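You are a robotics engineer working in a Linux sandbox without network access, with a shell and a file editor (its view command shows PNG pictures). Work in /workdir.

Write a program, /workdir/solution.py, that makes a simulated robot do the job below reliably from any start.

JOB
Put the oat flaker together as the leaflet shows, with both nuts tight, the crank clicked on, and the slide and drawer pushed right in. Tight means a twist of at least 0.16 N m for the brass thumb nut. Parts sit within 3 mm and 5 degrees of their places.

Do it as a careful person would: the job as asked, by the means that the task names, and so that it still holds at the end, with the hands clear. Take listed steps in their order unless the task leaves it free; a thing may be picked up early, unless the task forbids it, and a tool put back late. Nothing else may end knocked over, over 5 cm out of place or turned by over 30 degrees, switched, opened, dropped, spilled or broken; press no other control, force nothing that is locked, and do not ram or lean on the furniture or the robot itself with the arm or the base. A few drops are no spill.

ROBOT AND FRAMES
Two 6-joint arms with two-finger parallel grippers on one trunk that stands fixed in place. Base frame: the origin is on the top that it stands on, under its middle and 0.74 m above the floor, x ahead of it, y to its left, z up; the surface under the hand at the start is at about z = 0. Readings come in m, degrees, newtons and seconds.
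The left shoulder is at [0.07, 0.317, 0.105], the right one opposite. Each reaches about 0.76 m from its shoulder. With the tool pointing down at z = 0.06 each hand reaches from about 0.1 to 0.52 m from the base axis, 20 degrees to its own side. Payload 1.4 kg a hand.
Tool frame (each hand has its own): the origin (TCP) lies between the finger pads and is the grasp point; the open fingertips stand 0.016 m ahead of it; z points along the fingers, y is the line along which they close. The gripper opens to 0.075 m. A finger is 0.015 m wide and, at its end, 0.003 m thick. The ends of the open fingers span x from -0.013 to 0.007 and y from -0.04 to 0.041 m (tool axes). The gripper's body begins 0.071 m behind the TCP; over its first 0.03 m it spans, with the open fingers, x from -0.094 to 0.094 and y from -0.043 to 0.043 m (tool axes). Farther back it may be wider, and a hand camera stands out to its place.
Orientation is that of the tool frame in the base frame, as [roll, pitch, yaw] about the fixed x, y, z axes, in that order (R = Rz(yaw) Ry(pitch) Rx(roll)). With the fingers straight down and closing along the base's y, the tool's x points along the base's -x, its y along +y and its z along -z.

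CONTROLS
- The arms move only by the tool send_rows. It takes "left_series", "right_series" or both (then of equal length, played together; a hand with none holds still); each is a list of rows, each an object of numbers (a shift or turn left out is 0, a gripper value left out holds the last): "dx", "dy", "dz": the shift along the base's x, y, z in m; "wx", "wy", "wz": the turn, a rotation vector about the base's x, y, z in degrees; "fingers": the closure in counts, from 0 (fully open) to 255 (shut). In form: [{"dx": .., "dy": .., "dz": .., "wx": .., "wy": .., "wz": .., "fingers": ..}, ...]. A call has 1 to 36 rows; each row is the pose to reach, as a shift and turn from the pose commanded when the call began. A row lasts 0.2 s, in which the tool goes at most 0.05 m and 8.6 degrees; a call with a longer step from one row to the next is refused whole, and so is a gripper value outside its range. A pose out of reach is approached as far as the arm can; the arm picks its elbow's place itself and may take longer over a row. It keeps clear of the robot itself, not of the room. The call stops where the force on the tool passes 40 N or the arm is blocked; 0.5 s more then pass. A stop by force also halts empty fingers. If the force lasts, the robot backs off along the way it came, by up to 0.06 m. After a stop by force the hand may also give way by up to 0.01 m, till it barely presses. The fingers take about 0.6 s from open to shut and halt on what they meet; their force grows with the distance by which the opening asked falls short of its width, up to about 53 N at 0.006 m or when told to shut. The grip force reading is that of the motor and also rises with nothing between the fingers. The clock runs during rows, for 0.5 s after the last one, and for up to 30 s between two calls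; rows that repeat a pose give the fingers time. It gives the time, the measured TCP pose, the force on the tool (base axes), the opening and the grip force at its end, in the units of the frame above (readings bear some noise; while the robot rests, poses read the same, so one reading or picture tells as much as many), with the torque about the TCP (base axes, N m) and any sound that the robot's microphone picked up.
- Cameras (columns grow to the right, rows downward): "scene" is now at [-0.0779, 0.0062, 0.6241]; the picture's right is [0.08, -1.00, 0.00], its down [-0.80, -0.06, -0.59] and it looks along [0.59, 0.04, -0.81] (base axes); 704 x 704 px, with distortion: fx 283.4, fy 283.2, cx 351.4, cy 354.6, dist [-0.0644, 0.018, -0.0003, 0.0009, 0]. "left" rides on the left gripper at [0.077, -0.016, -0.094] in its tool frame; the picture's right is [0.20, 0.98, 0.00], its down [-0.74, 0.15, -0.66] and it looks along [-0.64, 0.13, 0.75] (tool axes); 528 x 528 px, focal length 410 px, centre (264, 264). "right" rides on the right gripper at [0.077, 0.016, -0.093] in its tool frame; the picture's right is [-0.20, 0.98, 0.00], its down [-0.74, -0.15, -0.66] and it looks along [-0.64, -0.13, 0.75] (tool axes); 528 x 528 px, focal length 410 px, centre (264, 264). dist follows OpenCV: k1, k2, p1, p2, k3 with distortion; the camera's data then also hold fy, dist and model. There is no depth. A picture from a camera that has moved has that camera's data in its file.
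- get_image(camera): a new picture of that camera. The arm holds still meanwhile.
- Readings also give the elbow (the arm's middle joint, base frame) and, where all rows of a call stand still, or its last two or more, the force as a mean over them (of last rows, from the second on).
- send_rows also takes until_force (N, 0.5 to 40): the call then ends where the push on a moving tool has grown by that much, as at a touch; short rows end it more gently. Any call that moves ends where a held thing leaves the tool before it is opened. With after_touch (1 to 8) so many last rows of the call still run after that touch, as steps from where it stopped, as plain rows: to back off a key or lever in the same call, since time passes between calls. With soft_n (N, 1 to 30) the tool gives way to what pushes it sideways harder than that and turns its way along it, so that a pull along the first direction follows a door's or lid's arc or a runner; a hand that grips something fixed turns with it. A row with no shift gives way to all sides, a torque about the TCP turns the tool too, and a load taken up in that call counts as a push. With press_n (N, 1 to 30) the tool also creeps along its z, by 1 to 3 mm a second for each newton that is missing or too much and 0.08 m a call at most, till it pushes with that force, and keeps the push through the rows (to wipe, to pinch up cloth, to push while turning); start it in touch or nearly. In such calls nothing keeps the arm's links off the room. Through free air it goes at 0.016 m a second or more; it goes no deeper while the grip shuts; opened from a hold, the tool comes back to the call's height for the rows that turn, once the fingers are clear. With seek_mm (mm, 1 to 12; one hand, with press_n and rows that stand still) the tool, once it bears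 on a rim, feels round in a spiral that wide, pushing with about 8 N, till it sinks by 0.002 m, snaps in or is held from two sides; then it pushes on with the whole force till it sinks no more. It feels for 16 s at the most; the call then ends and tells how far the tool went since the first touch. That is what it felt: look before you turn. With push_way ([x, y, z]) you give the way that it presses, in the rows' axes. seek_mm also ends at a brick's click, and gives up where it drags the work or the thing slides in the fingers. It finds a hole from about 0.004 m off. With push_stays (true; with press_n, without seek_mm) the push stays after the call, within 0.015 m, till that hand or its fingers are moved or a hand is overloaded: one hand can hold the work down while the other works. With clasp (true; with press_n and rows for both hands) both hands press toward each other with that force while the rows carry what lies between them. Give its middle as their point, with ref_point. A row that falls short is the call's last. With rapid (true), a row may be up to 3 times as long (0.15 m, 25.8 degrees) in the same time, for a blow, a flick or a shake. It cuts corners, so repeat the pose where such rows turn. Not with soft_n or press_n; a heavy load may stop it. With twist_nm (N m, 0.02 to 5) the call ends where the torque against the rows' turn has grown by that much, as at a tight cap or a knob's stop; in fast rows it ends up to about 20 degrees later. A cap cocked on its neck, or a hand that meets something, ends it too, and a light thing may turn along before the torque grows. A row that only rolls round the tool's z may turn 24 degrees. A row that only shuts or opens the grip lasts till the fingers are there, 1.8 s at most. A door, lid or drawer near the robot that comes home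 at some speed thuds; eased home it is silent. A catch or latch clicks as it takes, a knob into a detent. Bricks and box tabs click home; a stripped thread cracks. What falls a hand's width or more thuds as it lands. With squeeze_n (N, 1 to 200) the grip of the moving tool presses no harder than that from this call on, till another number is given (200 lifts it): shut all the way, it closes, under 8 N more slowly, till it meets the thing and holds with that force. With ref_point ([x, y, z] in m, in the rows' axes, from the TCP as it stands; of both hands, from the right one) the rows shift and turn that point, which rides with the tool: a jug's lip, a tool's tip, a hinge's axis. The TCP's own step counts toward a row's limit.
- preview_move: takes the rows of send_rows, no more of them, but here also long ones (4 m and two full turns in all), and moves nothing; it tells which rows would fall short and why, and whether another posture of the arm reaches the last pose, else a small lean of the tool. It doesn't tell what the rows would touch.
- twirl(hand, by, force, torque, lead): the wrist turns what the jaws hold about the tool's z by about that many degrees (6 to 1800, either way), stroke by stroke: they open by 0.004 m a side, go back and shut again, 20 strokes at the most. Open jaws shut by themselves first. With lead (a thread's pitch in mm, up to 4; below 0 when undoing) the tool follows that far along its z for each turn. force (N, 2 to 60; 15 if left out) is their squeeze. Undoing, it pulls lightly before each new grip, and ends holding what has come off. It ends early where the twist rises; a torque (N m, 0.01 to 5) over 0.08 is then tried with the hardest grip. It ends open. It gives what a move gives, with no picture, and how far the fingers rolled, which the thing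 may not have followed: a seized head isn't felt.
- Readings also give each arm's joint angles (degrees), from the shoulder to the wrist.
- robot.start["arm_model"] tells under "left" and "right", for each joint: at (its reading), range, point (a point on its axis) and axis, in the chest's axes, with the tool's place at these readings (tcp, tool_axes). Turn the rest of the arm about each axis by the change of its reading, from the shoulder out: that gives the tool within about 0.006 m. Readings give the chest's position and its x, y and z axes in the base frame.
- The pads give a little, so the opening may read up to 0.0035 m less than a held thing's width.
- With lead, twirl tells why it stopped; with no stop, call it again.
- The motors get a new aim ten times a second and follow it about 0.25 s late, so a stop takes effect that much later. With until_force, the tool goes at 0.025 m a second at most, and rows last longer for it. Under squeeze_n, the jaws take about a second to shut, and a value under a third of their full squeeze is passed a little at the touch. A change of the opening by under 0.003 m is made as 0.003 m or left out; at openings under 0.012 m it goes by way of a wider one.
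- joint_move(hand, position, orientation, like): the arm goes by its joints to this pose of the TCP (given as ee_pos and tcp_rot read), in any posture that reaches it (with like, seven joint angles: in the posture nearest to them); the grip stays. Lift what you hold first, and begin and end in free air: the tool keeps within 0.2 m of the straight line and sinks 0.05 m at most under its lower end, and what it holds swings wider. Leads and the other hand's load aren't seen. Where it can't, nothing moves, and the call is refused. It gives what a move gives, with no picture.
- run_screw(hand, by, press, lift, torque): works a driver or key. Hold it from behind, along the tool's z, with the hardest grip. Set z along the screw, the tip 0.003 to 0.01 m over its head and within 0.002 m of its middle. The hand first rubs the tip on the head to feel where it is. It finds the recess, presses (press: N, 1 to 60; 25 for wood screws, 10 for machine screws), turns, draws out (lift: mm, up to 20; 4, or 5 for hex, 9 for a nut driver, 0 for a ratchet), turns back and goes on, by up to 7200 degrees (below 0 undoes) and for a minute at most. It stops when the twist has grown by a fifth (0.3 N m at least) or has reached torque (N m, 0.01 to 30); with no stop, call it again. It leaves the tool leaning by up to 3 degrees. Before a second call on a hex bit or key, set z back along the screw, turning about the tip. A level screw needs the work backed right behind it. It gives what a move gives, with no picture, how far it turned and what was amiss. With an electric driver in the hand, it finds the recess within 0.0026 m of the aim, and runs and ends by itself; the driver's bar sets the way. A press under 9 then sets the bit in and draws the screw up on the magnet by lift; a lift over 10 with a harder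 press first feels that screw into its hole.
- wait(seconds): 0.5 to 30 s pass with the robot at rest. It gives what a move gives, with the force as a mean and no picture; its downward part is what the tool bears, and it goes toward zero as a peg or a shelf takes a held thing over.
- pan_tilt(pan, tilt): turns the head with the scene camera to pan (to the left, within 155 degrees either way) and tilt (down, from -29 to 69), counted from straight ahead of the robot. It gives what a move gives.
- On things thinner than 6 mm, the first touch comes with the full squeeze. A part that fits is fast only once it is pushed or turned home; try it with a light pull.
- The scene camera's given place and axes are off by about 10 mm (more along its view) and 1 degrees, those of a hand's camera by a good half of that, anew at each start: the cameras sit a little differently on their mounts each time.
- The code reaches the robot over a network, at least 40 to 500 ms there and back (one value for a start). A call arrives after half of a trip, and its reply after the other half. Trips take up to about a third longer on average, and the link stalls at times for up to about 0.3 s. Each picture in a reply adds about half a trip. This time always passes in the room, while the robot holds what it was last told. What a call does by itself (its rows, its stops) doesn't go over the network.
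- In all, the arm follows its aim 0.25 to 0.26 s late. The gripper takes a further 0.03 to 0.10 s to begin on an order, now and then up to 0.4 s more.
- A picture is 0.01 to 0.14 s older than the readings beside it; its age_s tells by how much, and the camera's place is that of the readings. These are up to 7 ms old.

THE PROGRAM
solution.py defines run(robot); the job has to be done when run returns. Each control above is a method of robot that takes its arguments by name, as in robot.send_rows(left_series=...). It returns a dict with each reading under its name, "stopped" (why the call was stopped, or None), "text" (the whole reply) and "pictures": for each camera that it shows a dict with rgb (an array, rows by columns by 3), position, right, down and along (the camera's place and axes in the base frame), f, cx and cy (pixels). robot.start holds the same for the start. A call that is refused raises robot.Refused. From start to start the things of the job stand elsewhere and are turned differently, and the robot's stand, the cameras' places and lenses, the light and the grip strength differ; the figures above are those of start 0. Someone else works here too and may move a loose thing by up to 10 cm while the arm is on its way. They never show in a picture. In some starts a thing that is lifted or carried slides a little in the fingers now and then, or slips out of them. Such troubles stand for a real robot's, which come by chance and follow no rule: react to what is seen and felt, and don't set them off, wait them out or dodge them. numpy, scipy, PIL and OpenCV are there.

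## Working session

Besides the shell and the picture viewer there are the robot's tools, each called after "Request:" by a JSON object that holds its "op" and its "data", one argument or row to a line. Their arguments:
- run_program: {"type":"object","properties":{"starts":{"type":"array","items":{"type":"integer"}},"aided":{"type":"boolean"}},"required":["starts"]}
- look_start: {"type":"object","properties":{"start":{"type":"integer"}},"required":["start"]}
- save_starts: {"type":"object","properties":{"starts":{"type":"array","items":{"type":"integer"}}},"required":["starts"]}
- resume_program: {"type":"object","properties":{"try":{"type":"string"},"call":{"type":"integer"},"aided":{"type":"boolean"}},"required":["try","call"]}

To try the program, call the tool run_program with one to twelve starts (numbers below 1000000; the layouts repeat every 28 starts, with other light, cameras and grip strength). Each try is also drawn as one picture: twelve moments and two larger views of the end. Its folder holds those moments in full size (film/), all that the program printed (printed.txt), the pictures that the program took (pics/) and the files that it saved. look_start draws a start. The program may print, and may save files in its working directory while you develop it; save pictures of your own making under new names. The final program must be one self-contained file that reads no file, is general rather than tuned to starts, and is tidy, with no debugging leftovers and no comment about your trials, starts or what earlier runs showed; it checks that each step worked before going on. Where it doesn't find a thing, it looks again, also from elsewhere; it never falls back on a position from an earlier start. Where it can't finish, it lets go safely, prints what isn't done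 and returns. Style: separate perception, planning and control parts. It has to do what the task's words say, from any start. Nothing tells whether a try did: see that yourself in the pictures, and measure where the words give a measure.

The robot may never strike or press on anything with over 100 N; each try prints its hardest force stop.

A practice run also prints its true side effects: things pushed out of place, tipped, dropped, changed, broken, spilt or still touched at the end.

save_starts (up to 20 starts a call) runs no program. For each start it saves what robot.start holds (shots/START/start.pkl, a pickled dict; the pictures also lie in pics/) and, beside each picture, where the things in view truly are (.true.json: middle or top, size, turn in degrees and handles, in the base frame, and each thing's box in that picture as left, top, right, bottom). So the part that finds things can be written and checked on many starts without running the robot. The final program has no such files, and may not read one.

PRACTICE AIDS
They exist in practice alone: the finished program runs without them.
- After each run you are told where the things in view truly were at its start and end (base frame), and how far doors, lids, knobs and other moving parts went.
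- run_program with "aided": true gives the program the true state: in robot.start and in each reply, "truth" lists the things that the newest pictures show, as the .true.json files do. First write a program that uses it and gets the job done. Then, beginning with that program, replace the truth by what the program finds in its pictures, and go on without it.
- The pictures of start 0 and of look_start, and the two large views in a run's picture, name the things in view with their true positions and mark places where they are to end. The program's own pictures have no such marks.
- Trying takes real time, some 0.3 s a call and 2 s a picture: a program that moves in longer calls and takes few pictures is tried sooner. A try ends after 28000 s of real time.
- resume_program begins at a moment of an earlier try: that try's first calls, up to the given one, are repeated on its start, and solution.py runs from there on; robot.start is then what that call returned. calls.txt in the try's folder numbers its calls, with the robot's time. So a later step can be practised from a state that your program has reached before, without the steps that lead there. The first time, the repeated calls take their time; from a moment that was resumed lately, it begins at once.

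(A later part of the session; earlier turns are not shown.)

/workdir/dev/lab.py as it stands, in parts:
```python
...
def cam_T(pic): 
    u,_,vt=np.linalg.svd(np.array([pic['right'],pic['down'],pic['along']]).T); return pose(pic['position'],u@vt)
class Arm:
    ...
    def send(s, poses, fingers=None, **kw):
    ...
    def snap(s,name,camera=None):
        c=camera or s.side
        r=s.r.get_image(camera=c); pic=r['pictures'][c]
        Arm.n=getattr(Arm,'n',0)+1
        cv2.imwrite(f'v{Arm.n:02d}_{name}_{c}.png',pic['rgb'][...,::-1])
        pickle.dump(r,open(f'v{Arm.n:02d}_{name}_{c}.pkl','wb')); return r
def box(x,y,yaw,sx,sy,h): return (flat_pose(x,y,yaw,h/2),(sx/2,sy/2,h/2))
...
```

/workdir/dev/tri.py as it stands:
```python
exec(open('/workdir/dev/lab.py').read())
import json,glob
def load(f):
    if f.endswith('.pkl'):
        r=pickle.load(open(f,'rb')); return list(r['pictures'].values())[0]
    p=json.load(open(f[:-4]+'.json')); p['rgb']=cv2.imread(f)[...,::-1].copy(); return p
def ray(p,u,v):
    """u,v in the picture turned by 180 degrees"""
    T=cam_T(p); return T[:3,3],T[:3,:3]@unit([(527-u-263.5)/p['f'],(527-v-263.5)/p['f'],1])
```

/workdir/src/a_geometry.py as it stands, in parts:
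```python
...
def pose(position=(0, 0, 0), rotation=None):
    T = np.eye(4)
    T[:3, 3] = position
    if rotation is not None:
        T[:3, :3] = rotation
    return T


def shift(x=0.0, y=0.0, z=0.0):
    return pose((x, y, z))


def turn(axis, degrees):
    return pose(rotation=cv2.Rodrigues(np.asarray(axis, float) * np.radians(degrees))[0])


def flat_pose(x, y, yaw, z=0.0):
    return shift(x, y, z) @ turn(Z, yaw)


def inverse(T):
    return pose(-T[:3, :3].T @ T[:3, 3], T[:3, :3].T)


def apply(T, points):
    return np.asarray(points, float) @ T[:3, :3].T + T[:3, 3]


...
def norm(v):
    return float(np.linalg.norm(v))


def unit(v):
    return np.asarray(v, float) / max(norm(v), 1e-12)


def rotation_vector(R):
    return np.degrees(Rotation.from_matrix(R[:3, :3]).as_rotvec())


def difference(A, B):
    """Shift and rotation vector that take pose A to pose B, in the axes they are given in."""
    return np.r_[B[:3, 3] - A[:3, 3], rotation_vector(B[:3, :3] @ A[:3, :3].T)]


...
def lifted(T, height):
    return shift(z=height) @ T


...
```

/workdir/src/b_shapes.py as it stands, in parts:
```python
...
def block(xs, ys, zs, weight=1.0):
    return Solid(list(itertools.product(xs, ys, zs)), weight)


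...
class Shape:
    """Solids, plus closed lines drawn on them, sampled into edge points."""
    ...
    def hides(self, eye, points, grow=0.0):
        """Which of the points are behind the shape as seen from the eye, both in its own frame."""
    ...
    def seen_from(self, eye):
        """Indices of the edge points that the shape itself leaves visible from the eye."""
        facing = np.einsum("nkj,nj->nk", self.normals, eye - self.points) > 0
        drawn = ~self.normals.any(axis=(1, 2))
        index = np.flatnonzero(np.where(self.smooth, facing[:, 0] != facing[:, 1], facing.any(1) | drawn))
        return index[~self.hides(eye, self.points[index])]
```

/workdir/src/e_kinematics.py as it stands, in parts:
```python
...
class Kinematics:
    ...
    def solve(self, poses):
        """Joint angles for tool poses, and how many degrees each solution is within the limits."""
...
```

View /workdir/view/a.png

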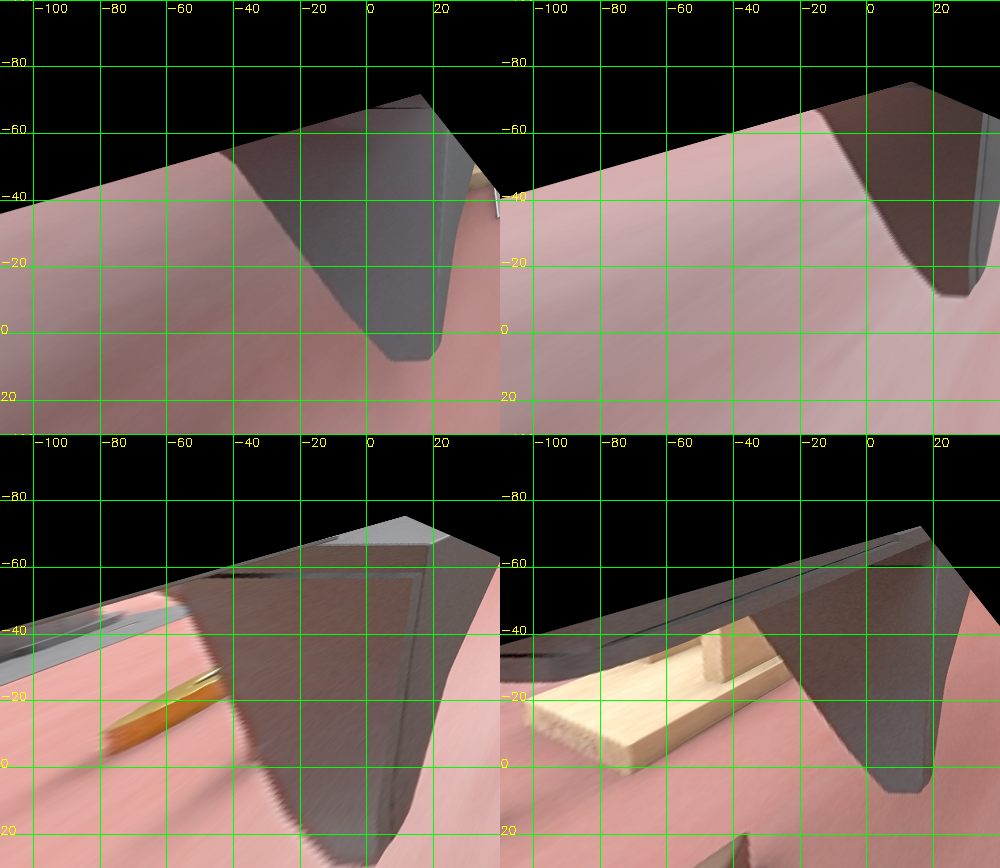

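View /workdir/view/b.png

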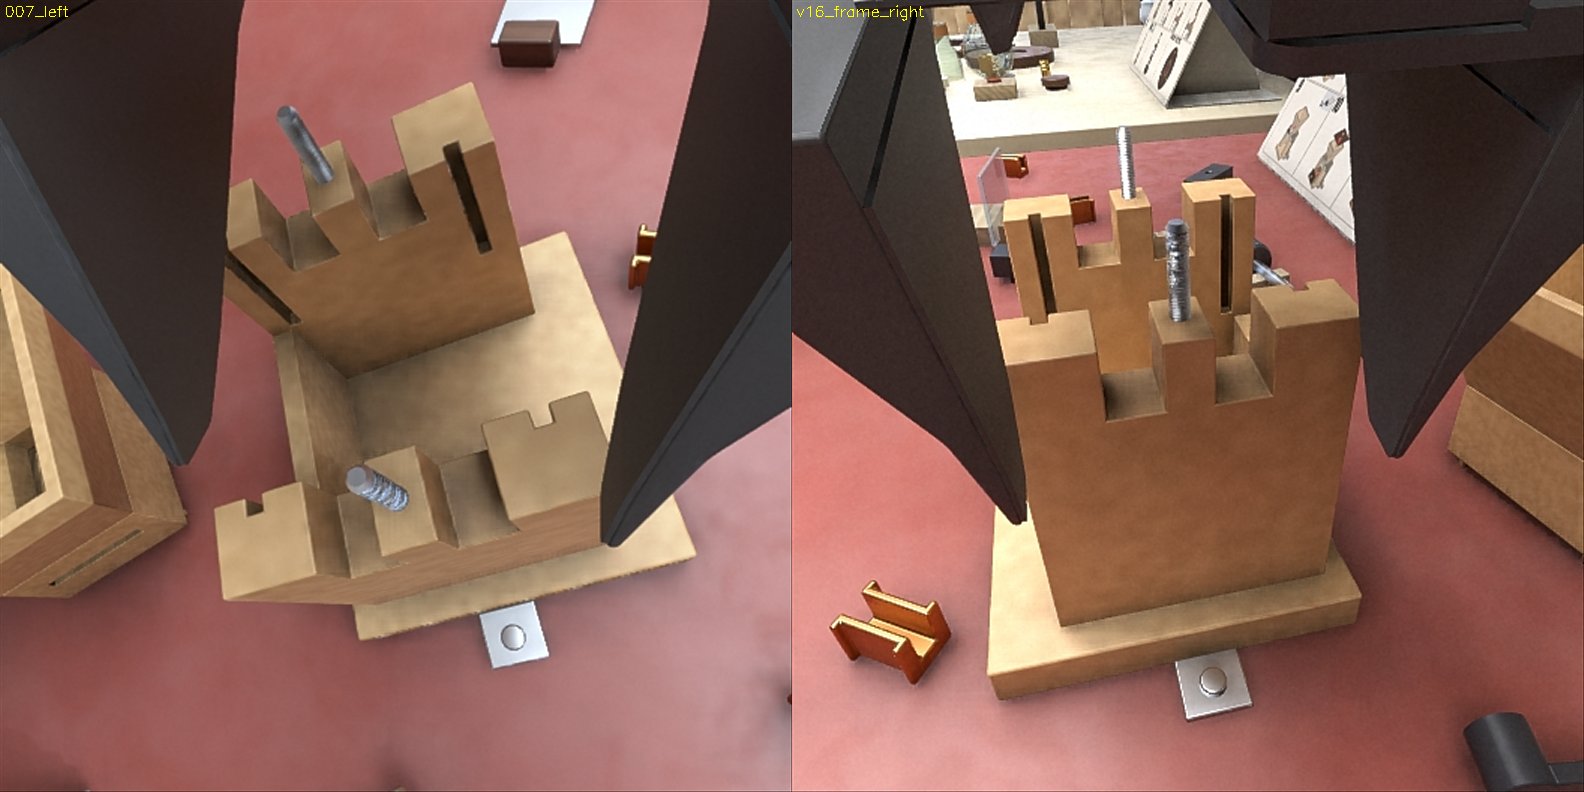

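```bash
cd /workdir && cat > /tmp/t.py <<'EOF'
exec(open('/workdir/dev/tri.py').read())
rows=[]
for side in ['left','right']:
  ims=[]
  for s in range(0,12):
    d=pickle.load(open(f'/workdir/shots/{s}/start.pkl','rb')); p=d['pictures'][side]
    Tt=pose(d[side+'_ee_pos'],Rotation.from_euler('xyz',d[side+'_tcp_rot'],degrees=True).as_matrix())
    C=inverse(Tt)@cam_T(p); Ci=inverse(C)
    im=p['rgb'].copy()
    for y in (0.0375,-0.0375):
        P=apply(Ci,[(-.013,y,0.005),(-.008,y,.016),(.005,y,.016),(.007,y,0.005),(0,y,0)])
        uv=P[:,:2]/P[:,2:]*p['f']+263.5
        cv2.polylines(im,[np.int32(uv*8)],True,(0,255,0),1,cv2.LINE_AA,3)
    if s<6: ims.append(cv2.resize(im[::-1,::-1][200:440],None,fx=.6,fy=.6,interpolation=cv2.INTER_AREA))
    if s<12: print(side,s,C[:3,3]*1000,rotation_vector(C[:3,:3]))
  rows.append(np.vstack([np.hstack(ims[:3]),np.hstack(ims[3:])]))
cv2.imwrite('view/a.png',np.vstack(rows)[...,::-1])
EOF
python3 /tmp/t.py
```

```text
left 0 [ 78.1496 -16.694  -93.003 ] [-34.1984 -27.9389  74.7421]
left 1 [ 76.3452 -16.9133 -93.1302] [-34.363  -27.9123  74.6798]
left 2 [ 78.6323 -17.2477 -92.7237] [-34.3935 -27.8174  74.585 ]
left 3 [ 76.7023 -15.4499 -93.0391] [-34.3196 -27.9866  74.645 ]
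left 4 [ 76.3921 -15.9925 -93.1394] [-34.3928 -28.0208  74.5968]
left 5 [ 78.8278 -15.3116 -92.6038] [-34.3612 -27.9105  74.6914]
left 6 [ 76.8107 -15.0885 -93.2589] [-34.3647 -27.8456  74.6475]
left 7 [ 78.2049 -15.0863 -92.8394] [-34.3271 -27.8694  74.7204]
left 8 [ 76.3403 -16.4861 -92.7892] [-34.3098 -27.9974  74.6403]
left 9 [ 78.6946 -16.3909 -93.0157] [-34.4035 -27.9005  74.6802]
left 10 [ 76.8139 -15.0864 -92.8555] [-34.2262 -27.9275  74.7234]
left 11 [ 77.1841 -16.9265 -92.8938] [-34.3297 -28.0402  74.6393]
right 0 [ 77.6647  16.3205 -93.2562] [-29.4313 -36.2244  96.7969]
right 1 [ 76.6032  15.2103 -91.9609] [-29.5521 -36.2237  96.7491]
right 2 [ 77.604   16.7433 -93.0269] [-29.5774 -36.1977  96.6943]
right 3 [ 77.4194  15.4655 -93.1608] [-29.4774 -36.2382  96.7589]
right 4 [ 77.7888  15.4153 -93.159 ] [-29.6144 -36.2496  96.7504]
right 5 [ 76.884   16.2614 -93.2081] [-29.5561 -36.1889  96.7924]
right 6 [ 78.4827  15.7427 -92.0026] [-29.573  -36.0215  96.7996]
right 7 [ 77.2053  16.1202 -93.3886] [-29.4842 -36.1625  96.8038]
right 8 [ 77.7607  15.6196 -93.1584] [-29.409  -36.3887  96.8011]
right 9 [ 77.2954  16.3717 -93.236 ] [-29.5558 -36.1322  96.8125]
right 10 [ 77.2711  15.5225 -93.5649] [-29.4318 -36.2151  96.7949]
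right 11 [ 77.7316  15.8633 -93.1311] [-29.4578 -36.2541  96.749 ]
```

View /workdir/view/a.png

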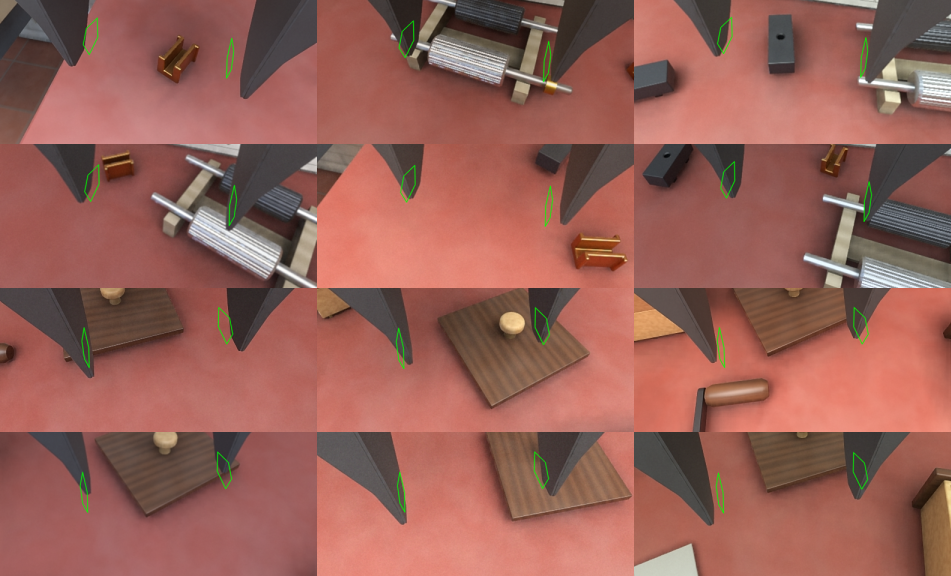

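```bash
cd /workdir && cat > src/d_vision.py <<'EOF'
# =====================================================================================
# Perception: fitting shapes to the edges in pictures
# =====================================================================================


class Picture:
    """One camera picture.  Points are given to it in the camera's own frame."""

    def __init__(self, data):
        u, _, vt = np.linalg.svd(np.array([data["right"], data["down"], data["along"]], float).T)
        self.read_pose = pose(data["position"], u @ vt)
        self.rgb = np.asarray(data["rgb"])[..., :3].astype(np.float32)
        self.size = self.rgb.shape[0]
        self.f = float(data["f"])
        self.centre = np.array([data["cx"], data["cy"]], float) - 0.5
        if data.get("dist") is not None:
            K = np.array([[self.f, 0, self.centre[0]], [0, data["fy"], self.centre[1]], [0, 0, 1]])
            square = K.copy()
            square[1, 1] = self.f
            self.rgb = cv2.undistort(self.rgb, K, np.array(data["dist"], float), None, square)
        self.smooth = cv2.GaussianBlur(self.rgb, (0, 0), 0.6)
        self.blockers = []

    def project(self, points):
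        return points[..., :2] / np.maximum(points[..., 2:], 1e-3) * self.f + self.centre

    def rays(self, pixels):
        flat = (np.asarray(pixels, float) - self.centre) / self.f
        return np.concatenate([flat, np.ones_like(flat[..., :1])], -1)

    def inside(self, pixels, border=3):
        return ((pixels > border) & (pixels < self.size - 1 - border)).all(-1)

    def sample(self, pixels, image=None):
        grid = np.asarray(pixels, np.float32).reshape(len(pixels), -1, 2)
        image = self.smooth if image is None else image
        return cv2.remap(image, grid, None, cv2.INTER_LINEAR, borderMode=cv2.BORDER_REPLICATE)

    def edge_profiles(self, pixels, normals, reach):
        """Edge strength along each normal, in half-pixel steps out to the reach."""
        steps = np.arange(-2 * reach - 1, 2 * reach + 2) / 2
        line = pixels[:, None] + steps[:, None] * normals[:, None]
        along = (normals[:, ::-1] * [1, -1])[:, None]
        colour = sum(self.sample(line + k * along) for k in (-1.5, 0, 1.5)) / 3
        slope = np.linalg.norm(colour[:, 2:] - colour[:, :-2], axis=2)
        level = cv2.blur(colour.mean(2), (9, 1))[:, 1:-1]
        return steps[1:-1], slope / np.sqrt(level + 25) * 10


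def visible_edges(picture, shape, T, others=()):
    """Indices of the shape's edge points that show when it has the pose T in the camera's frame."""
    index = shape.seen_from(inverse(T)[:3, 3])
    points = apply(T, shape.points[index])
    keep = (points[:, 2] > 0.02) & picture.inside(picture.project(points))
    for other, place, grow in list(picture.blockers) + list(others):
        if other is not shape or not np.allclose(place, T):
            back = inverse(place)
            keep[keep] = ~other.hides(back[:3, 3], apply(back, points[keep]), grow)
    return index[keep]


def edge_lines(picture, shape, T, index):
    """Pixels and unit normals of edge points, and how little each edge is foreshortened."""
    points = apply(T, shape.points[index])
    pixels = picture.project(points)
    along = picture.project(points + 1e-4 * shape.tangents[index] @ T[:3, :3].T) - pixels
    length = np.linalg.norm(along, axis=1) + 1e-12
    return pixels, along[:, ::-1] * [1, -1] / length[:, None], length * points[:, 2] / (1e-4 * picture.f)


class Matches:
    """Model edge points paired with the picture edges found near them."""

    def __init__(self, picture, shape, T, others, reach):
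        self.picture = picture
        index = visible_edges(picture, shape, T, others)
        pixels, normals, stretch = edge_lines(picture, shape, T, index)
        self.points, self.normals = shape.points[index], normals
        self.share = shape.weights[index] * np.minimum(stretch, 1)
        self.targets, self.quality = pixels, np.zeros(len(index))
        if len(index) == 0:
            return
        steps, strength = picture.edge_profiles(pixels, normals, reach + 1)
        peak = (strength[:, 1:-1] >= strength[:, :-2]) & (strength[:, 1:-1] > strength[:, 2:])
        value = strength[:, 1:-1] / (strength[:, 1:-1] + 8)
        best = np.argmax(peak * value * np.exp(-0.5 * (steps[1:-1] / (0.6 * reach)) ** 2), axis=1)
        rows = np.arange(len(index))
        a, b, c = (strength[rows, best + k] for k in range(3))
        offset = steps[best + 1] + 0.5 * np.clip(0.5 * (a - c) / np.minimum(a - 2 * b + c, -1e-6), -1, 1)
        self.targets = pixels + offset[:, None] * normals
        self.quality = peak[rows, best] * b ** 2 / (b ** 2 + 25)

    def errors(self, T):
        return ((self.picture.project(apply(T, self.points)) - self.targets) * self.normals).sum(1)

    def support(self, T, tolerance=1.0):
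        """The share of the visible model edges that lie on a picture edge."""
        close = np.exp(-0.5 * (self.errors(T) / tolerance) ** 2)
        return float((self.share * self.quality * close).sum() / (self.share.sum() + 3))


class Fit:
    """Robust least squares for parameters that place shapes in pictures.

    layout(parameters) returns one (picture, shape, pose in the camera's frame, hiding shapes) per
    item.  The parameters start at zero, where they are expected within the given spreads.
    """

    EDGE_NOISE = 0.8

    def __init__(self, layout, spreads, start=None, reaches=(6, 4, 3, 2, 2)):
        spreads = np.asarray(spreads, float)
        x = np.zeros(len(spreads)) if start is None else np.array(start, float)
        for reach in reaches:
            items = layout(x)
            self.matches = [Matches(*item, reach) for item in items]
            weight = np.concatenate([m.share * m.quality for m in self.matches]) / self.EDGE_NOISE ** 2
            errors = self._errors(items)
            slopes = np.stack([(self._errors(layout(x + 1e-3 * d)) - errors) / 1e-3 for d in np.diag(spreads)], 1)
            step = np.zeros(len(x))
            for scale in (0.6 * reach, 0.4 * reach, 0.25 * reach, 0.25 * reach):
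                robust = weight / (1 + ((errors + slopes @ step) / scale) ** 2) ** 2
                normal = slopes.T @ (slopes * robust[:, None]) + np.eye(len(x))
                step = -np.linalg.solve(normal, slopes.T @ (robust * errors) + x / spreads)
            x = x + step * spreads
        self.x, self.items = x, layout(x)
        self.covariance = np.linalg.inv(normal) * np.outer(spreads, spreads)
        self.supports = [m.support(item[2]) for m, item in zip(self.matches, self.items)]
        self.counts = [float(m.share.sum()) for m in self.matches]

    def _errors(self, items):
        return np.concatenate([m.errors(item[2]) for m, item in zip(self.matches, items)])


def nudged(T, step, about=(0, 0, 0)):
    """Pose T moved in its own axes by a shift and a turn about one of its points."""
    return T @ shift(*(np.asarray(about) + step[:3])) @ turn(step[3:6], 1.0) @ shift(*(-np.asarray(about)))
EOF
cat > dev/fitlab.py <<'EOF'
exec(open('/workdir/dev/tri.py').read())
for f in ['b_shapes','d_vision']: exec(open(f'/workdir/src/{f}.py').read())
def draw(items,scale=2,box=None,size=None,gamma=0.8,flip=True):
    """items of one picture"""
    pic=items[0][0]; pts=[]
    for _,shape,T,others in items:
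        idx=visible_edges(pic,shape,T,others); pts.append(pic.project(apply(T,shape.points[idx])))
    allp=np.vstack(pts)
    if box is None and size and len(allp):
        lo,hi=allp.min(0),allp.max(0); w=(hi-lo).max()*1.15+16; box=(*((lo+hi)/2-w/2),w)
    if box is None: box=(0,0,pic.size)
    size=size or int(box[2]*scale); k=size/box[2]
    M=np.array([[k,0,-box[0]*k],[0,k,-box[1]*k]])
    im=(255*(np.clip(cv2.warpAffine(pic.rgb,M,(size,size),flags=cv2.INTER_CUBIC),0,255)/255)**gamma).astype(np.uint8)
    for P,c in zip(pts,[(0,255,0),(0,255,255),(255,255,0),(255,0,255)]*9):
        for p in (P-box[:2])*k: cv2.circle(im,(int(p[0]*8),int(p[1]*8)),7,c,-1,cv2.LINE_AA,3)
    return im[::-1,::-1].copy() if flip and pic.size==528 else im
def sheet(ims,cols,out='/workdir/view/a.png'):
    ims=list(ims)
    while len(ims)%cols: ims.append(np.zeros_like(ims[0]))
    cv2.imwrite(out,np.vstack([np.hstack(ims[i:i+cols]) for i in range(0,len(ims),cols)])[...,::-1])
EOF
cat > /tmp/t.py <<'EOF'
exec(open('/workdir/dev/fitlab.py').read())
from scipy.optimize import least_squares
names='a yo H s1 s2 B bf bb bw d S g G wb W'.split(); v0=[52,64,118,7,25,14,75,60,72,20,148,39,68,42,65]
def pts(v):
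    a,yo,H,s1,s2,B,bf,bb,bw,d,S,g,G,wb,W=v; yi=40; ys=(yi+yo)/2
    A=[((588,392),(-a,yi,H)),((222,598),(a,yo,H)),((215,510),(a,yi,H)),((315,573),(s2,yo,H)),((305,483),(s2,yi,H)),((388,556),(s1,yo,H)),((441,536),(-s1,yo,H)),((416,446),(-s1,yi,H)),
    ((510,506),(-s2,yo,H)),((481,419),(-s2,yi,H)),((472,83),(-a,-yo,H)),((497,141),(-a,-yi,H)),((392,117),(-s2,-yo,H)),((410,176),(-s2,-yi,H)),((535,315),(-a,-yi,B)),((566,232),(-bf,-bw,B)),((695,541),(-bf,bw,B)),((353,606),(bb,bw,B)),((358,638),(bb,bw,0)),
    ((428,218),(-s2,-yi,H-d)),((381,238),(-s1,-yi,H-d)),((360,474),(0,ys,S)),((288,113),(0,-ys,S)),((484,252),(-g,-yi,G)),((457,153),(-g,-yi,H)),((292,335),(wb,-yi,W)),((347,379),(wb,-yi,B))]
    Bv=[((1061,627),(-a,-yo,B)),((1327,573),(a,-yo,B)),((988,676),(-bf,-bw,B)),((997,699),(-bf,-bw,0)),((1362,596),(bb,-bw,B)),((1356,622),(bb,-bw,0)),((1097,351),(-s2,-yo,H)),((1106,421),(-s2,-yo,H-d)),((1165,413),(-s1,-yo,H-d)),((1162,343),(-s1,-yo,H)),((1213,336),(s1,-yo,H)),((1276,328),(s2,-yo,H)),((1252,290),(s2,-yi,H)),((1336,280),(a,-yi,H)),((1254,197),(a,yi,H)),((1003,219),(-a,yi,H)),((1176,224),(0,-ys,S)),((1123,128),(0,ys,S))]
    return A,[((u-792,v),p) for (u,v),p in Bv]
P=[Picture(load('runs/005_start0/pics/007_left.png')),Picture(load('runs/006_start0/v16_frame_right.pkl'))]
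F=flat_pose(.36,.044,0)
def res(x):
    r=[]
    for k,(pic,L) in enumerate(zip(P,pts(x[12:]))):
        T=nudged(inverse(pic.read_pose)@F,x[6*k:6*k+6]*[MM,MM,MM,1,1,1])
        r.append((pic.project(apply(T,np.array([p for _,p in L])*MM))-(527-np.array([u for u,_ in L])/1.5)).ravel())
    return np.concatenate(r)
s=least_squares(res,np.r_[np.zeros(12),v0]); print(s.x[:12],np.abs(s.fun).max()); print({n:round(v,1) for n,v in zip(names,s.x[12:].tolist())})
EOF
python3 /tmp/t.py
```

```text
[-9.6269 -7.3874 13.0153 -5.0192 -2.9294  1.5642 -5.7537 12.7934 -5.4021  0.7383 -1.3719  1.4082] 14.124174778821839
{'a': 51.9, 'yo': 63.2, 'H': 137.0, 's1': 7.2, 's2': 25.1, 'B': 17.1, 'bf': 79.4, 'bb': 64.2, 'bw': 74.0, 'd': 23.6, 'S': 165.0, 'g': 39.8, 'G': 82.3, 'wb': 43.9, 'W': 74.5}
```

```bash
cd /workdir && cat >> dev/fitlab.py <<'EOF'

def measure(make, dims, free, views, rounds=(5,3,2,2), pose_spread=(.01,.01,.01,4,4,4), blockers=None):
    """views: list of [picture, T]; refines poses and the free dims together"""
    dims=dict(dims)
    for reach in rounds:
        sh=make(**dims)
        for v in views:
            f=Fit(lambda x:[(v[0],sh,nudged(v[1],x,sh.middle),())],pose_spread,reaches=(reach,max(2,reach-1)))
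            v[1]=f.items[0][2]
        if not free: continue
        # movement of the edge points per dim
        mov=[]
        for n in free:
            s2=make(**{**dims,n:dims[n]+0.02})
            from scipy.spatial import cKDTree
            dd,j=cKDTree(np.c_[s2.points,np.abs(s2.tangents)*.01]).query(np.c_[sh.points,np.abs(sh.tangents)*.01])
            m=(s2.points[j]-sh.points); m-=sh.tangents*(m*sh.tangents).sum(1)[:,None]; m[np.linalg.norm(m,axis=1)>1e-4]=0
            mov.append(m/0.02)
        H=np.eye(len(free))*0.05; g=np.zeros(len(free))
        for v in views:
            idx=visible_edges(v[0],sh,v[1]); m=Matches(v[0],sh,v[1],(),reach); e=m.errors(v[1])
            w=m.share*m.quality/(1+(e/(0.35*reach))**2)**2
            Jp=np.stack([(m.errors(nudged(v[1],d*1e-3,sh.middle))-e)/1e-3 for d in np.diag(pose_spread)],1)
            Jd=[]
            for mv in mov:
                m.points=sh.points[idx]+mv[idx]*0.01; Jd.append((m.errors(v[1])-e)/0.01)
            Jd=np.stack(Jd,1); A=np.linalg.inv(Jp.T@(Jp*w[:,None])+np.eye(6)); Bm=Jd.T@(Jp*w[:,None])
            H+=Jd.T@(Jd*w[:,None])-Bm@A@Bm.T; g+=Jd.T@(w*e)-Bm@A@(Jp.T@(w*e))
        d=-np.linalg.solve(H,g)
        for n,dv in zip(free,d): dims[n]+=float(dv)
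    sh=make(**dims)
    if free: print(', '.join(f'{n}={dims[n]:.2f}({s:.2f})' for n,s in zip(free,np.sqrt(np.diag(np.linalg.inv(H))))))
    print('support',[round(Matches(v[0],sh,v[1],(),2).support(v[1]),2) for v in views])
    return dims,sh

def coarse(pic,sh,T,n=60,spread=(.008,.008,.006,3,3,3),seed=0):
    rng=np.random.default_rng(seed); best=None
    for i in range(n):
        T0=nudged(T,rng.normal(0,spread)*(i>0),sh.middle)
        f=Fit(lambda x:[(pic,sh,nudged(T0,x,sh.middle),())],spread,reaches=(12,8,5,3,2))
        if best is None or f.supports[0]>best[0]: best=(f.supports[0],f.items[0][2])
    return best[1]
EOF
cat > /tmp/t.py <<'EOF'
exec(open('/workdir/dev/fitlab.py').read())
import time
def make(a,yo,H,Hm,s1,s2,B,bf,bb,bw,d,S,g1,g2,gd,G,wb,wb2,W,sr):
    S_=[block((-bf,bb),(-bw,bw),(0,B)),block((wb,wb2),(-40,40),(B,W))]
    for sy in (1,-1):
        ys=(40*sy,yo*sy)
        S_+=[block((-a,a),ys,(B,G)),block((-s2,s2),ys,(G,H-d)),block((-s1,s1),ys,(H-d,Hm)),rod(2,(0,sy*(40+yo)/2),sr,(Hm,S))]
        for sx in (1,-1):
            S_+=[block((sx*s2,sx*g1),ys,(G,H)),block((sx*g2,sx*a),ys,(G,H)),block((sx*g1,sx*g2),((40+gd)*sy,yo*sy),(G,H))]
    return Shape(S_)
D=dict(a=52,yo=63.5,H=137,Hm=136.9,s1=7.2,s2=25.1,B=17,bf=79.4,bb=64,bw=74,d=23.6,S=165,g1=37,g2=42,gd=4,G=82,wb=44,wb2=51.9,W=74.5,sr=3)
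t=time.time(); sh=make(**D); print(time.time()-t,len(sh.points),len(sh.planes))
fs=['runs/005_start0/pics/005_left.png','runs/005_start0/pics/007_left.png','runs/005_start0/pics/010_left.png','runs/005_start0/pics/020_right.png']+[glob.glob(f'runs/006_start0/v{n}*.pkl')[0] for n in ['01','02','03','04','16','17']]
F=flat_pose(.36,.044,0); V=[]
for f in fs:
    pic=Picture(load(f)); t=time.time(); V.append([pic,coarse(pic,sh,inverse(pic.read_pose)@F,n=12)])
print(time.time()-t)
D,sh=measure(make,D,list(D),V,rounds=(5,4,4,3,3,2,2))
pickle.dump((D,fs,[v[1] for v in V]),open('/tmp/frame.pkl','wb'))
for v in V: print(difference(np.eye(4),v[0].read_pose@v[1]))
sheet([draw([(v[0],sh,v[1],())],size=560) for v in [V[i] for i in (0,1,2,5,6,8)]],3)
EOF
python3 /tmp/t.py
```

```text
0.19713377952575684 3670 180
0.5155534744262695
a=51.57(0.06), yo=64.16(0.06), H=137.06(0.20), Hm=137.11(0.21), s1=7.26(0.04), s2=24.92(0.04), B=16.28(0.13), bf=78.83(0.10), bb=63.80(0.13), bw=75.02(0.10), d=23.18(0.08), S=165.14(0.24), g1=37.30(0.07), g2=42.04(0.06), gd=3.88(0.14), G=81.75(0.29), wb=43.30(0.10), wb2=52.32(0.11), W=75.08(0.18), sr=2.72(0.04)
support [0.63, 0.3, 0.45, 0.7, 0.46, 0.25, 0.26, 0.41, 0.76, 0.34]
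[ 0.3514  0.0464  0.0099 -2.3053 -2.2544  1.7486]
[ 0.3479  0.0416 -0.001  -0.8225  0.6008  1.2213]
[ 0.3523  0.0419  0.0103 -0.1458 -1.8832  1.5896]
[ 0.3556  0.0563 -0.002   0.4432 -1.0238  1.3274]
[ 0.3526  0.0411  0.0039 -3.6343 -1.5232  1.3087]
[ 0.3624  0.0427 -0.0023 -2.5005  0.0524  1.3691]
[ 0.3637  0.0476  0.0019 -1.9941  4.3461  5.212 ]
[ 0.3512  0.0499  0.      1.9486 -2.9727 -1.1417]
[ 0.354   0.0567 -0.005   0.6899 -1.3453  1.285 ]
[ 0.3499  0.0454  0.0004  1.8792 -0.0685  1.3537]
```

View /workdir/view/a.png

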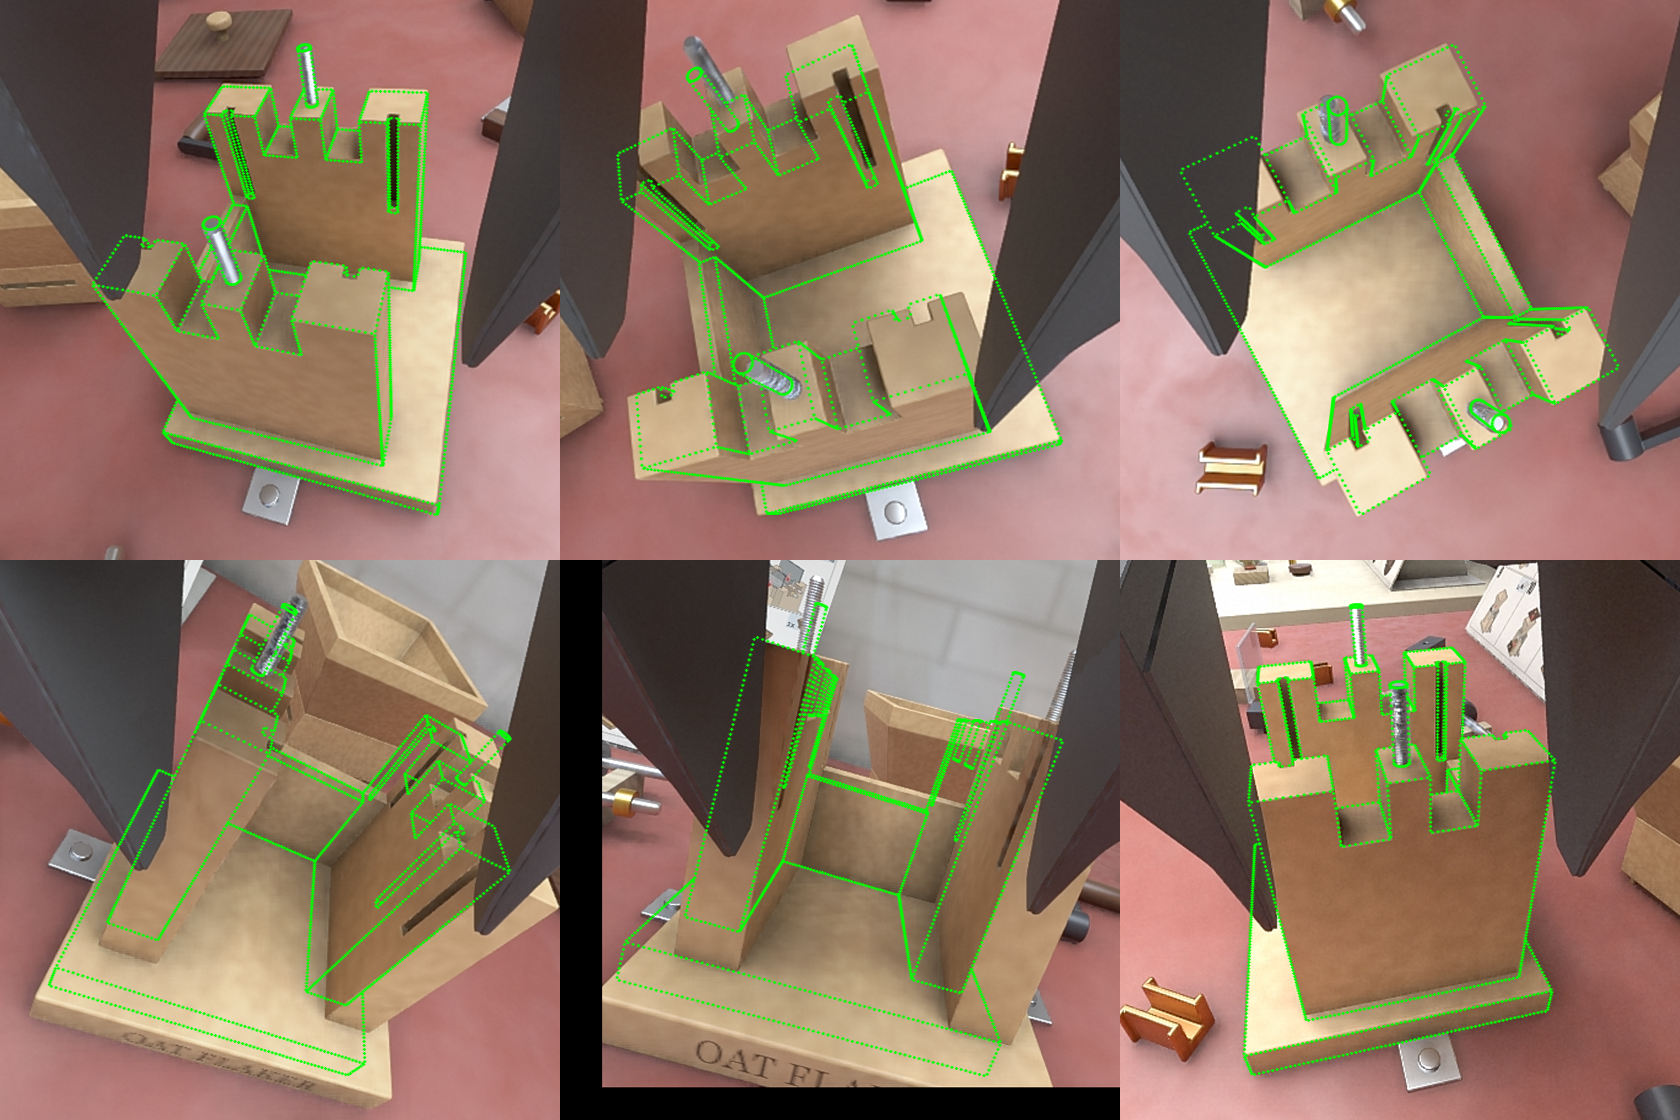

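```bash
cd /workdir && python3 - <<'EOF'
s=open('src/d_vision.py').read()
s=s.replace("""        self.blockers = []

""","""        self.blockers = []
        self._maps = {}

""",1)
s=s.replace('''

def visible_edges(''','''
    def direction_maps(self, tolerance):
        """For 12 directions, how clearly such an edge passes within about the tolerance of each cell."""
        if tolerance not in self._maps:
            image = cv2.GaussianBlur(self.rgb, (0, 0), 0.9)
            gx, gy = (cv2.Sobel(image, cv2.CV_32F, 1 - k, k, scale=1 / 8) for k in (0, 1))
            xx, yy, xy = (gx * gx).sum(2), (gy * gy).sum(2), (gx * gy).sum(2)
            power = np.hypot(xx - yy, 2 * xy) * 100 / (image.mean(2) + 25)
            angle = np.arctan2(2 * xy, xx - yy)
            maps = []
            for k in range(12):
                m = power / (power + 16) * np.maximum(np.cos(angle - k * np.pi / 6), 0) ** 4
                m = cv2.dilate(m.astype(np.float32), np.ones((tolerance + 1 - tolerance % 2,) * 2, np.uint8))
                maps.append(cv2.GaussianBlur(m, (0, 0), 0.4 * tolerance)[::2, ::2])
            maps = np.array(maps)
            self._maps[tolerance] = maps - 0.7 * maps.mean(0)
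        return self._maps[tolerance]


def visible_edges(''',1)
s+='''

def slide_search(picture, shape, guesses, window, tolerance=4, others=(), keep=6):
    """Slides each guess over the picture by up to window pixels; gives the best (score, pose) pairs."""
    cells = int(window // 2)
    maps = np.pad(picture.direction_maps(tolerance), ((0, 0), (cells, cells), (cells, cells)))
    patches = np.lib.stride_tricks.sliding_window_view(maps, (2 * cells + 1,) * 2, axis=(1, 2))
    found, eyes, views = [], [], []
    for T in guesses:
        eye = unit(inverse(T)[:3, 3] - shape.middle)
        known = np.argmax(np.array(eyes) @ eye) if eyes else None
        if known is None or eyes[known] @ eye < 0.995:
            index = visible_edges(picture, shape, T, others)
            known = len(eyes)
            eyes.append(eye)
            views.append(index[::len(index) // 160 + 1])
        index = views[known]
        pixels, normals, stretch = edge_lines(picture, shape, T, index)
        share = shape.weights[index] * np.minimum(stretch, 1)
        inside = picture.inside(pixels)
        if inside.sum() < 8:
            continue
        cell = np.round(pixels[inside] / 2).astype(int)
        direction = np.round(np.arctan2(normals[inside, 1], normals[inside, 0]) * 12 / np.pi).astype(int) % 12
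        score = np.tensordot(share[inside].astype(np.float32), patches[direction, cell[:, 1], cell[:, 0]], 1)
        row, column = np.unravel_index(np.argmax(score), score.shape)
        middle = apply(T, shape.middle)
        moved = picture.rays(picture.project(middle) + 2 * (np.array([column, row]) - cells))
        found.append((score[row, column] / (share.sum() + 4), turn(np.cross(unit(middle), unit(moved)), 57.3) @ T))
    return sorted(found, key=lambda pair: -pair[0])[:keep]
'''
open('src/d_vision.py','w').write(s)
s=open('dev/fitlab.py').read()
s=s[:s.index('def coarse')]+'''def coarse(pic,sh,T,n=150,spread=(.008,.008,.008,2.5,2.5,2.5),seed=0,window=60):
    rng=np.random.default_rng(seed); best=None
    G=[nudged(T,rng.normal(0,spread)*(i>0),sh.middle) for i in range(n)]
    for sc,T0 in slide_search(pic,sh,G,window,6):
        f=Fit(lambda x:[(pic,sh,nudged(T0,x,sh.middle),())],spread,reaches=(8,6,4,3,2,2))
        if best is None or f.supports[0]>best[0]: best=(f.supports[0],f.items[0][2])
    return best[1]
def V6(*ns,run='006_start0'): return [glob.glob(f'/workdir/runs/{run}/v{n:02d}*.pkl')[0] for n in ns]
'''
open('dev/fitlab.py','w').write(s)
EOF
sed -i 's/,n=12)/)/; s/F=flat_pose(.36,.044,0)/F=flat_pose(.353,.047,1.3)/' /tmp/t.py; python3 /tmp/t.py
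```

```text
0.21251177787780762 3670 180
0.5278842449188232
a=51.20(0.04), yo=64.13(0.04), H=134.54(0.16), Hm=134.47(0.16), s1=7.20(0.03), s2=24.61(0.03), B=17.11(0.13), bf=77.45(0.06), bb=62.84(0.11), bw=74.71(0.08), d=23.26(0.06), S=162.24(0.19), g1=36.64(0.04), g2=41.52(0.04), gd=4.96(0.08), G=81.14(0.24), wb=43.60(0.08), wb2=52.46(0.09), W=74.94(0.15), sr=2.90(0.03)
support [0.69, 0.63, 0.71, 0.72, 0.66, 0.57, 0.36, 0.65, 0.7, 0.56]
[ 0.3515  0.0428  0.0122 -3.7275 -2.363   1.5988]
[ 0.3489  0.042   0.0167 -3.1903 -2.5517  1.6078]
[ 0.3515  0.0411  0.014  -0.8817 -2.4057  1.8692]
[ 0.3553  0.0571  0.0005  0.8113 -1.0099  1.3939]
[ 0.3533  0.0513  0.0089 -2.0774 -2.1023  1.5663]
[ 0.3411  0.0419  0.0166 -3.0225 -2.8349  1.6558]
[ 0.3509  0.0344  0.0114 -4.6216 -1.183   1.9706]
[ 0.3533  0.0553  0.0044  0.5715 -1.2157  0.9523]
[ 0.3533  0.0562 -0.0024  0.7059 -1.1661  1.5382]
[ 0.3481  0.0569 -0.0019  0.8611 -1.2274  1.0241]
```

View /workdir/view/a.png

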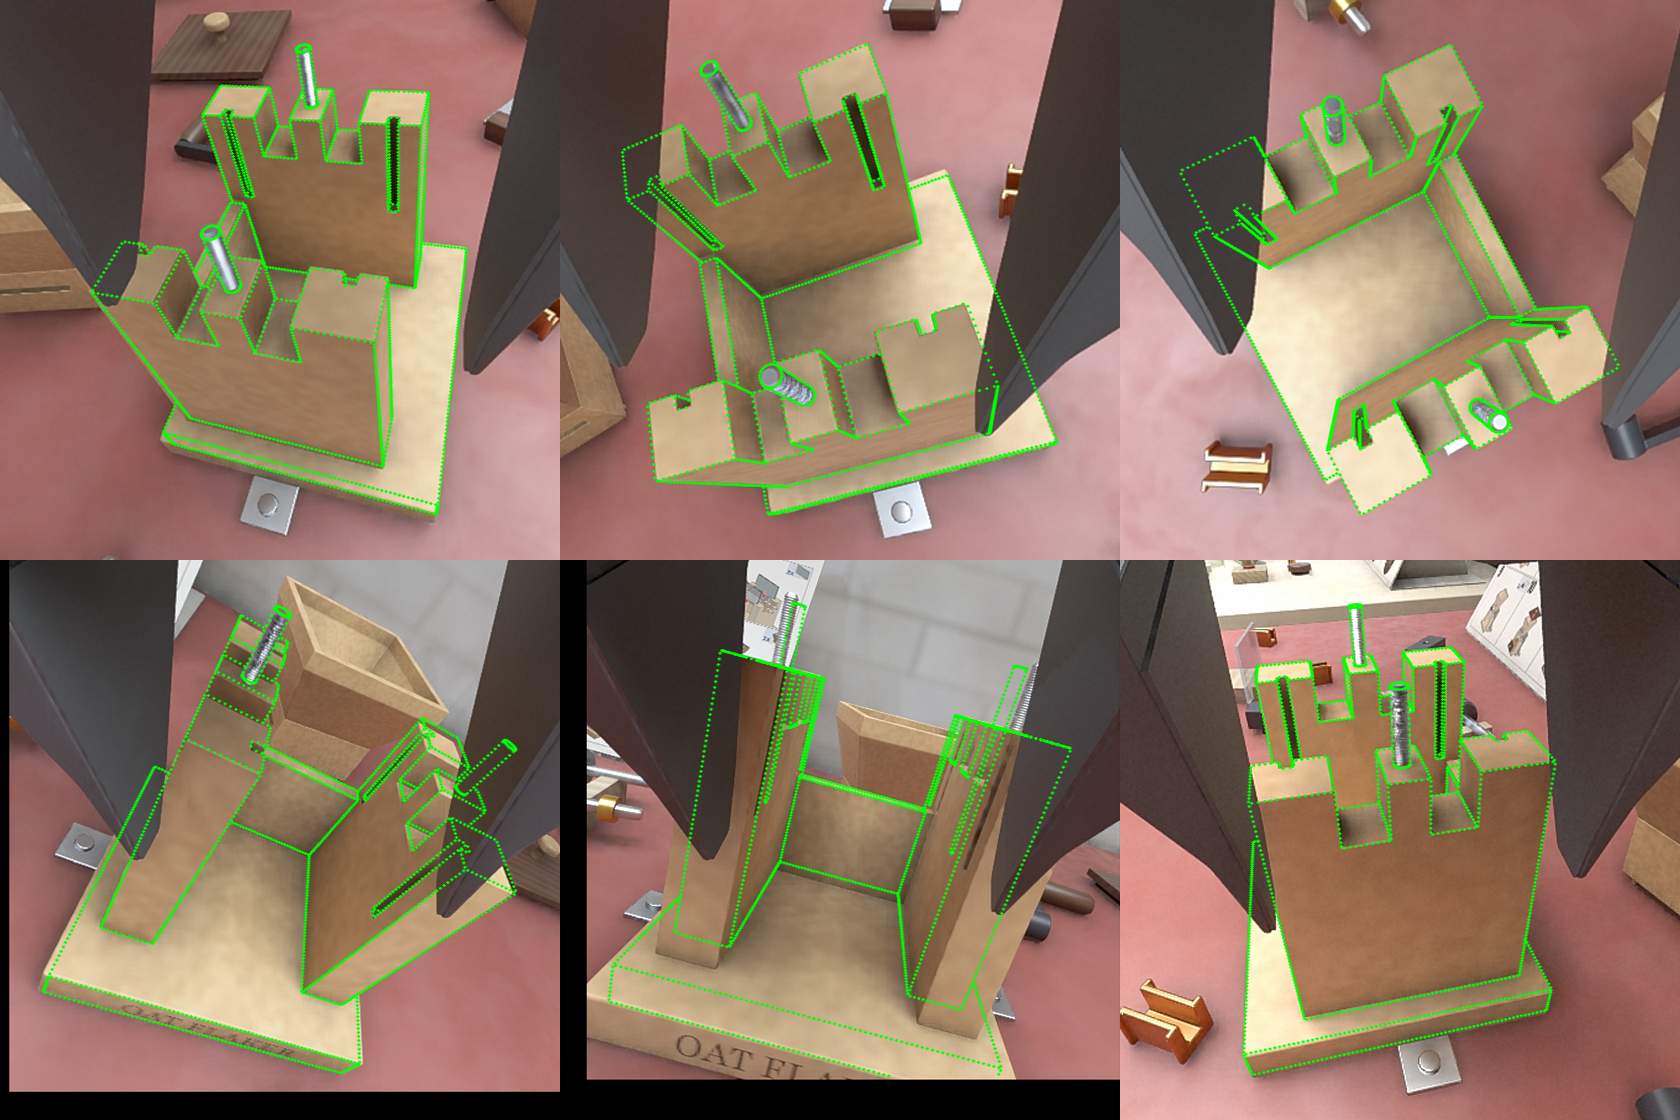

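```bash
cd /workdir && cat > solution.py <<'EOF'
exec(open('/workdir/dev/lab.py').read())
def run(robot):
    L = Arm(robot, 'left'); R = Arm(robot, 'right'); L.boxes=R.boxes=[]
    for A,sg in ((L,1),(R,-1)):
        A.line(flat_pose(.25,.3*sg,0,.12)@turn(Y,15)@FINGERS_DOWN)
        for c in (0,50,100,150,200,255):
            r=A.send([A.cmd],fingers=c); print(c,r[A.side+'_width'],r[A.side+'_finger_force'],r['t']); A.snap('w%d'%round(r[A.side+'_width']*1e4))
        A.send([A.cmd],fingers=0)
    A=L
    T0=flat_pose(.36,.09,0,.19)@turn(Y,-30)@FINGERS_DOWN
    A.line(lifted(A.cmd,.06)@turn(Y,-40)); A.line(T0)
    print('err',difference(A.cmd,A.T)*[1e3,1e3,1e3,1,1,1],A.F)
    for ax in range(3):
        for st in [1]*5+[-1]*10+[1]*5:
            d=np.zeros(3); d[ax]=st*.002
            A.send([shift(*d)@A.cmd])
            print(ax,np.round(difference(T0,A.cmd)[:3]*1e3,1),np.round(difference(T0,A.T)*[1e3,1e3,1e3,1,1,1],1),A.F,np.round(A.q,1))
EOF
```

```text
(no output)
```

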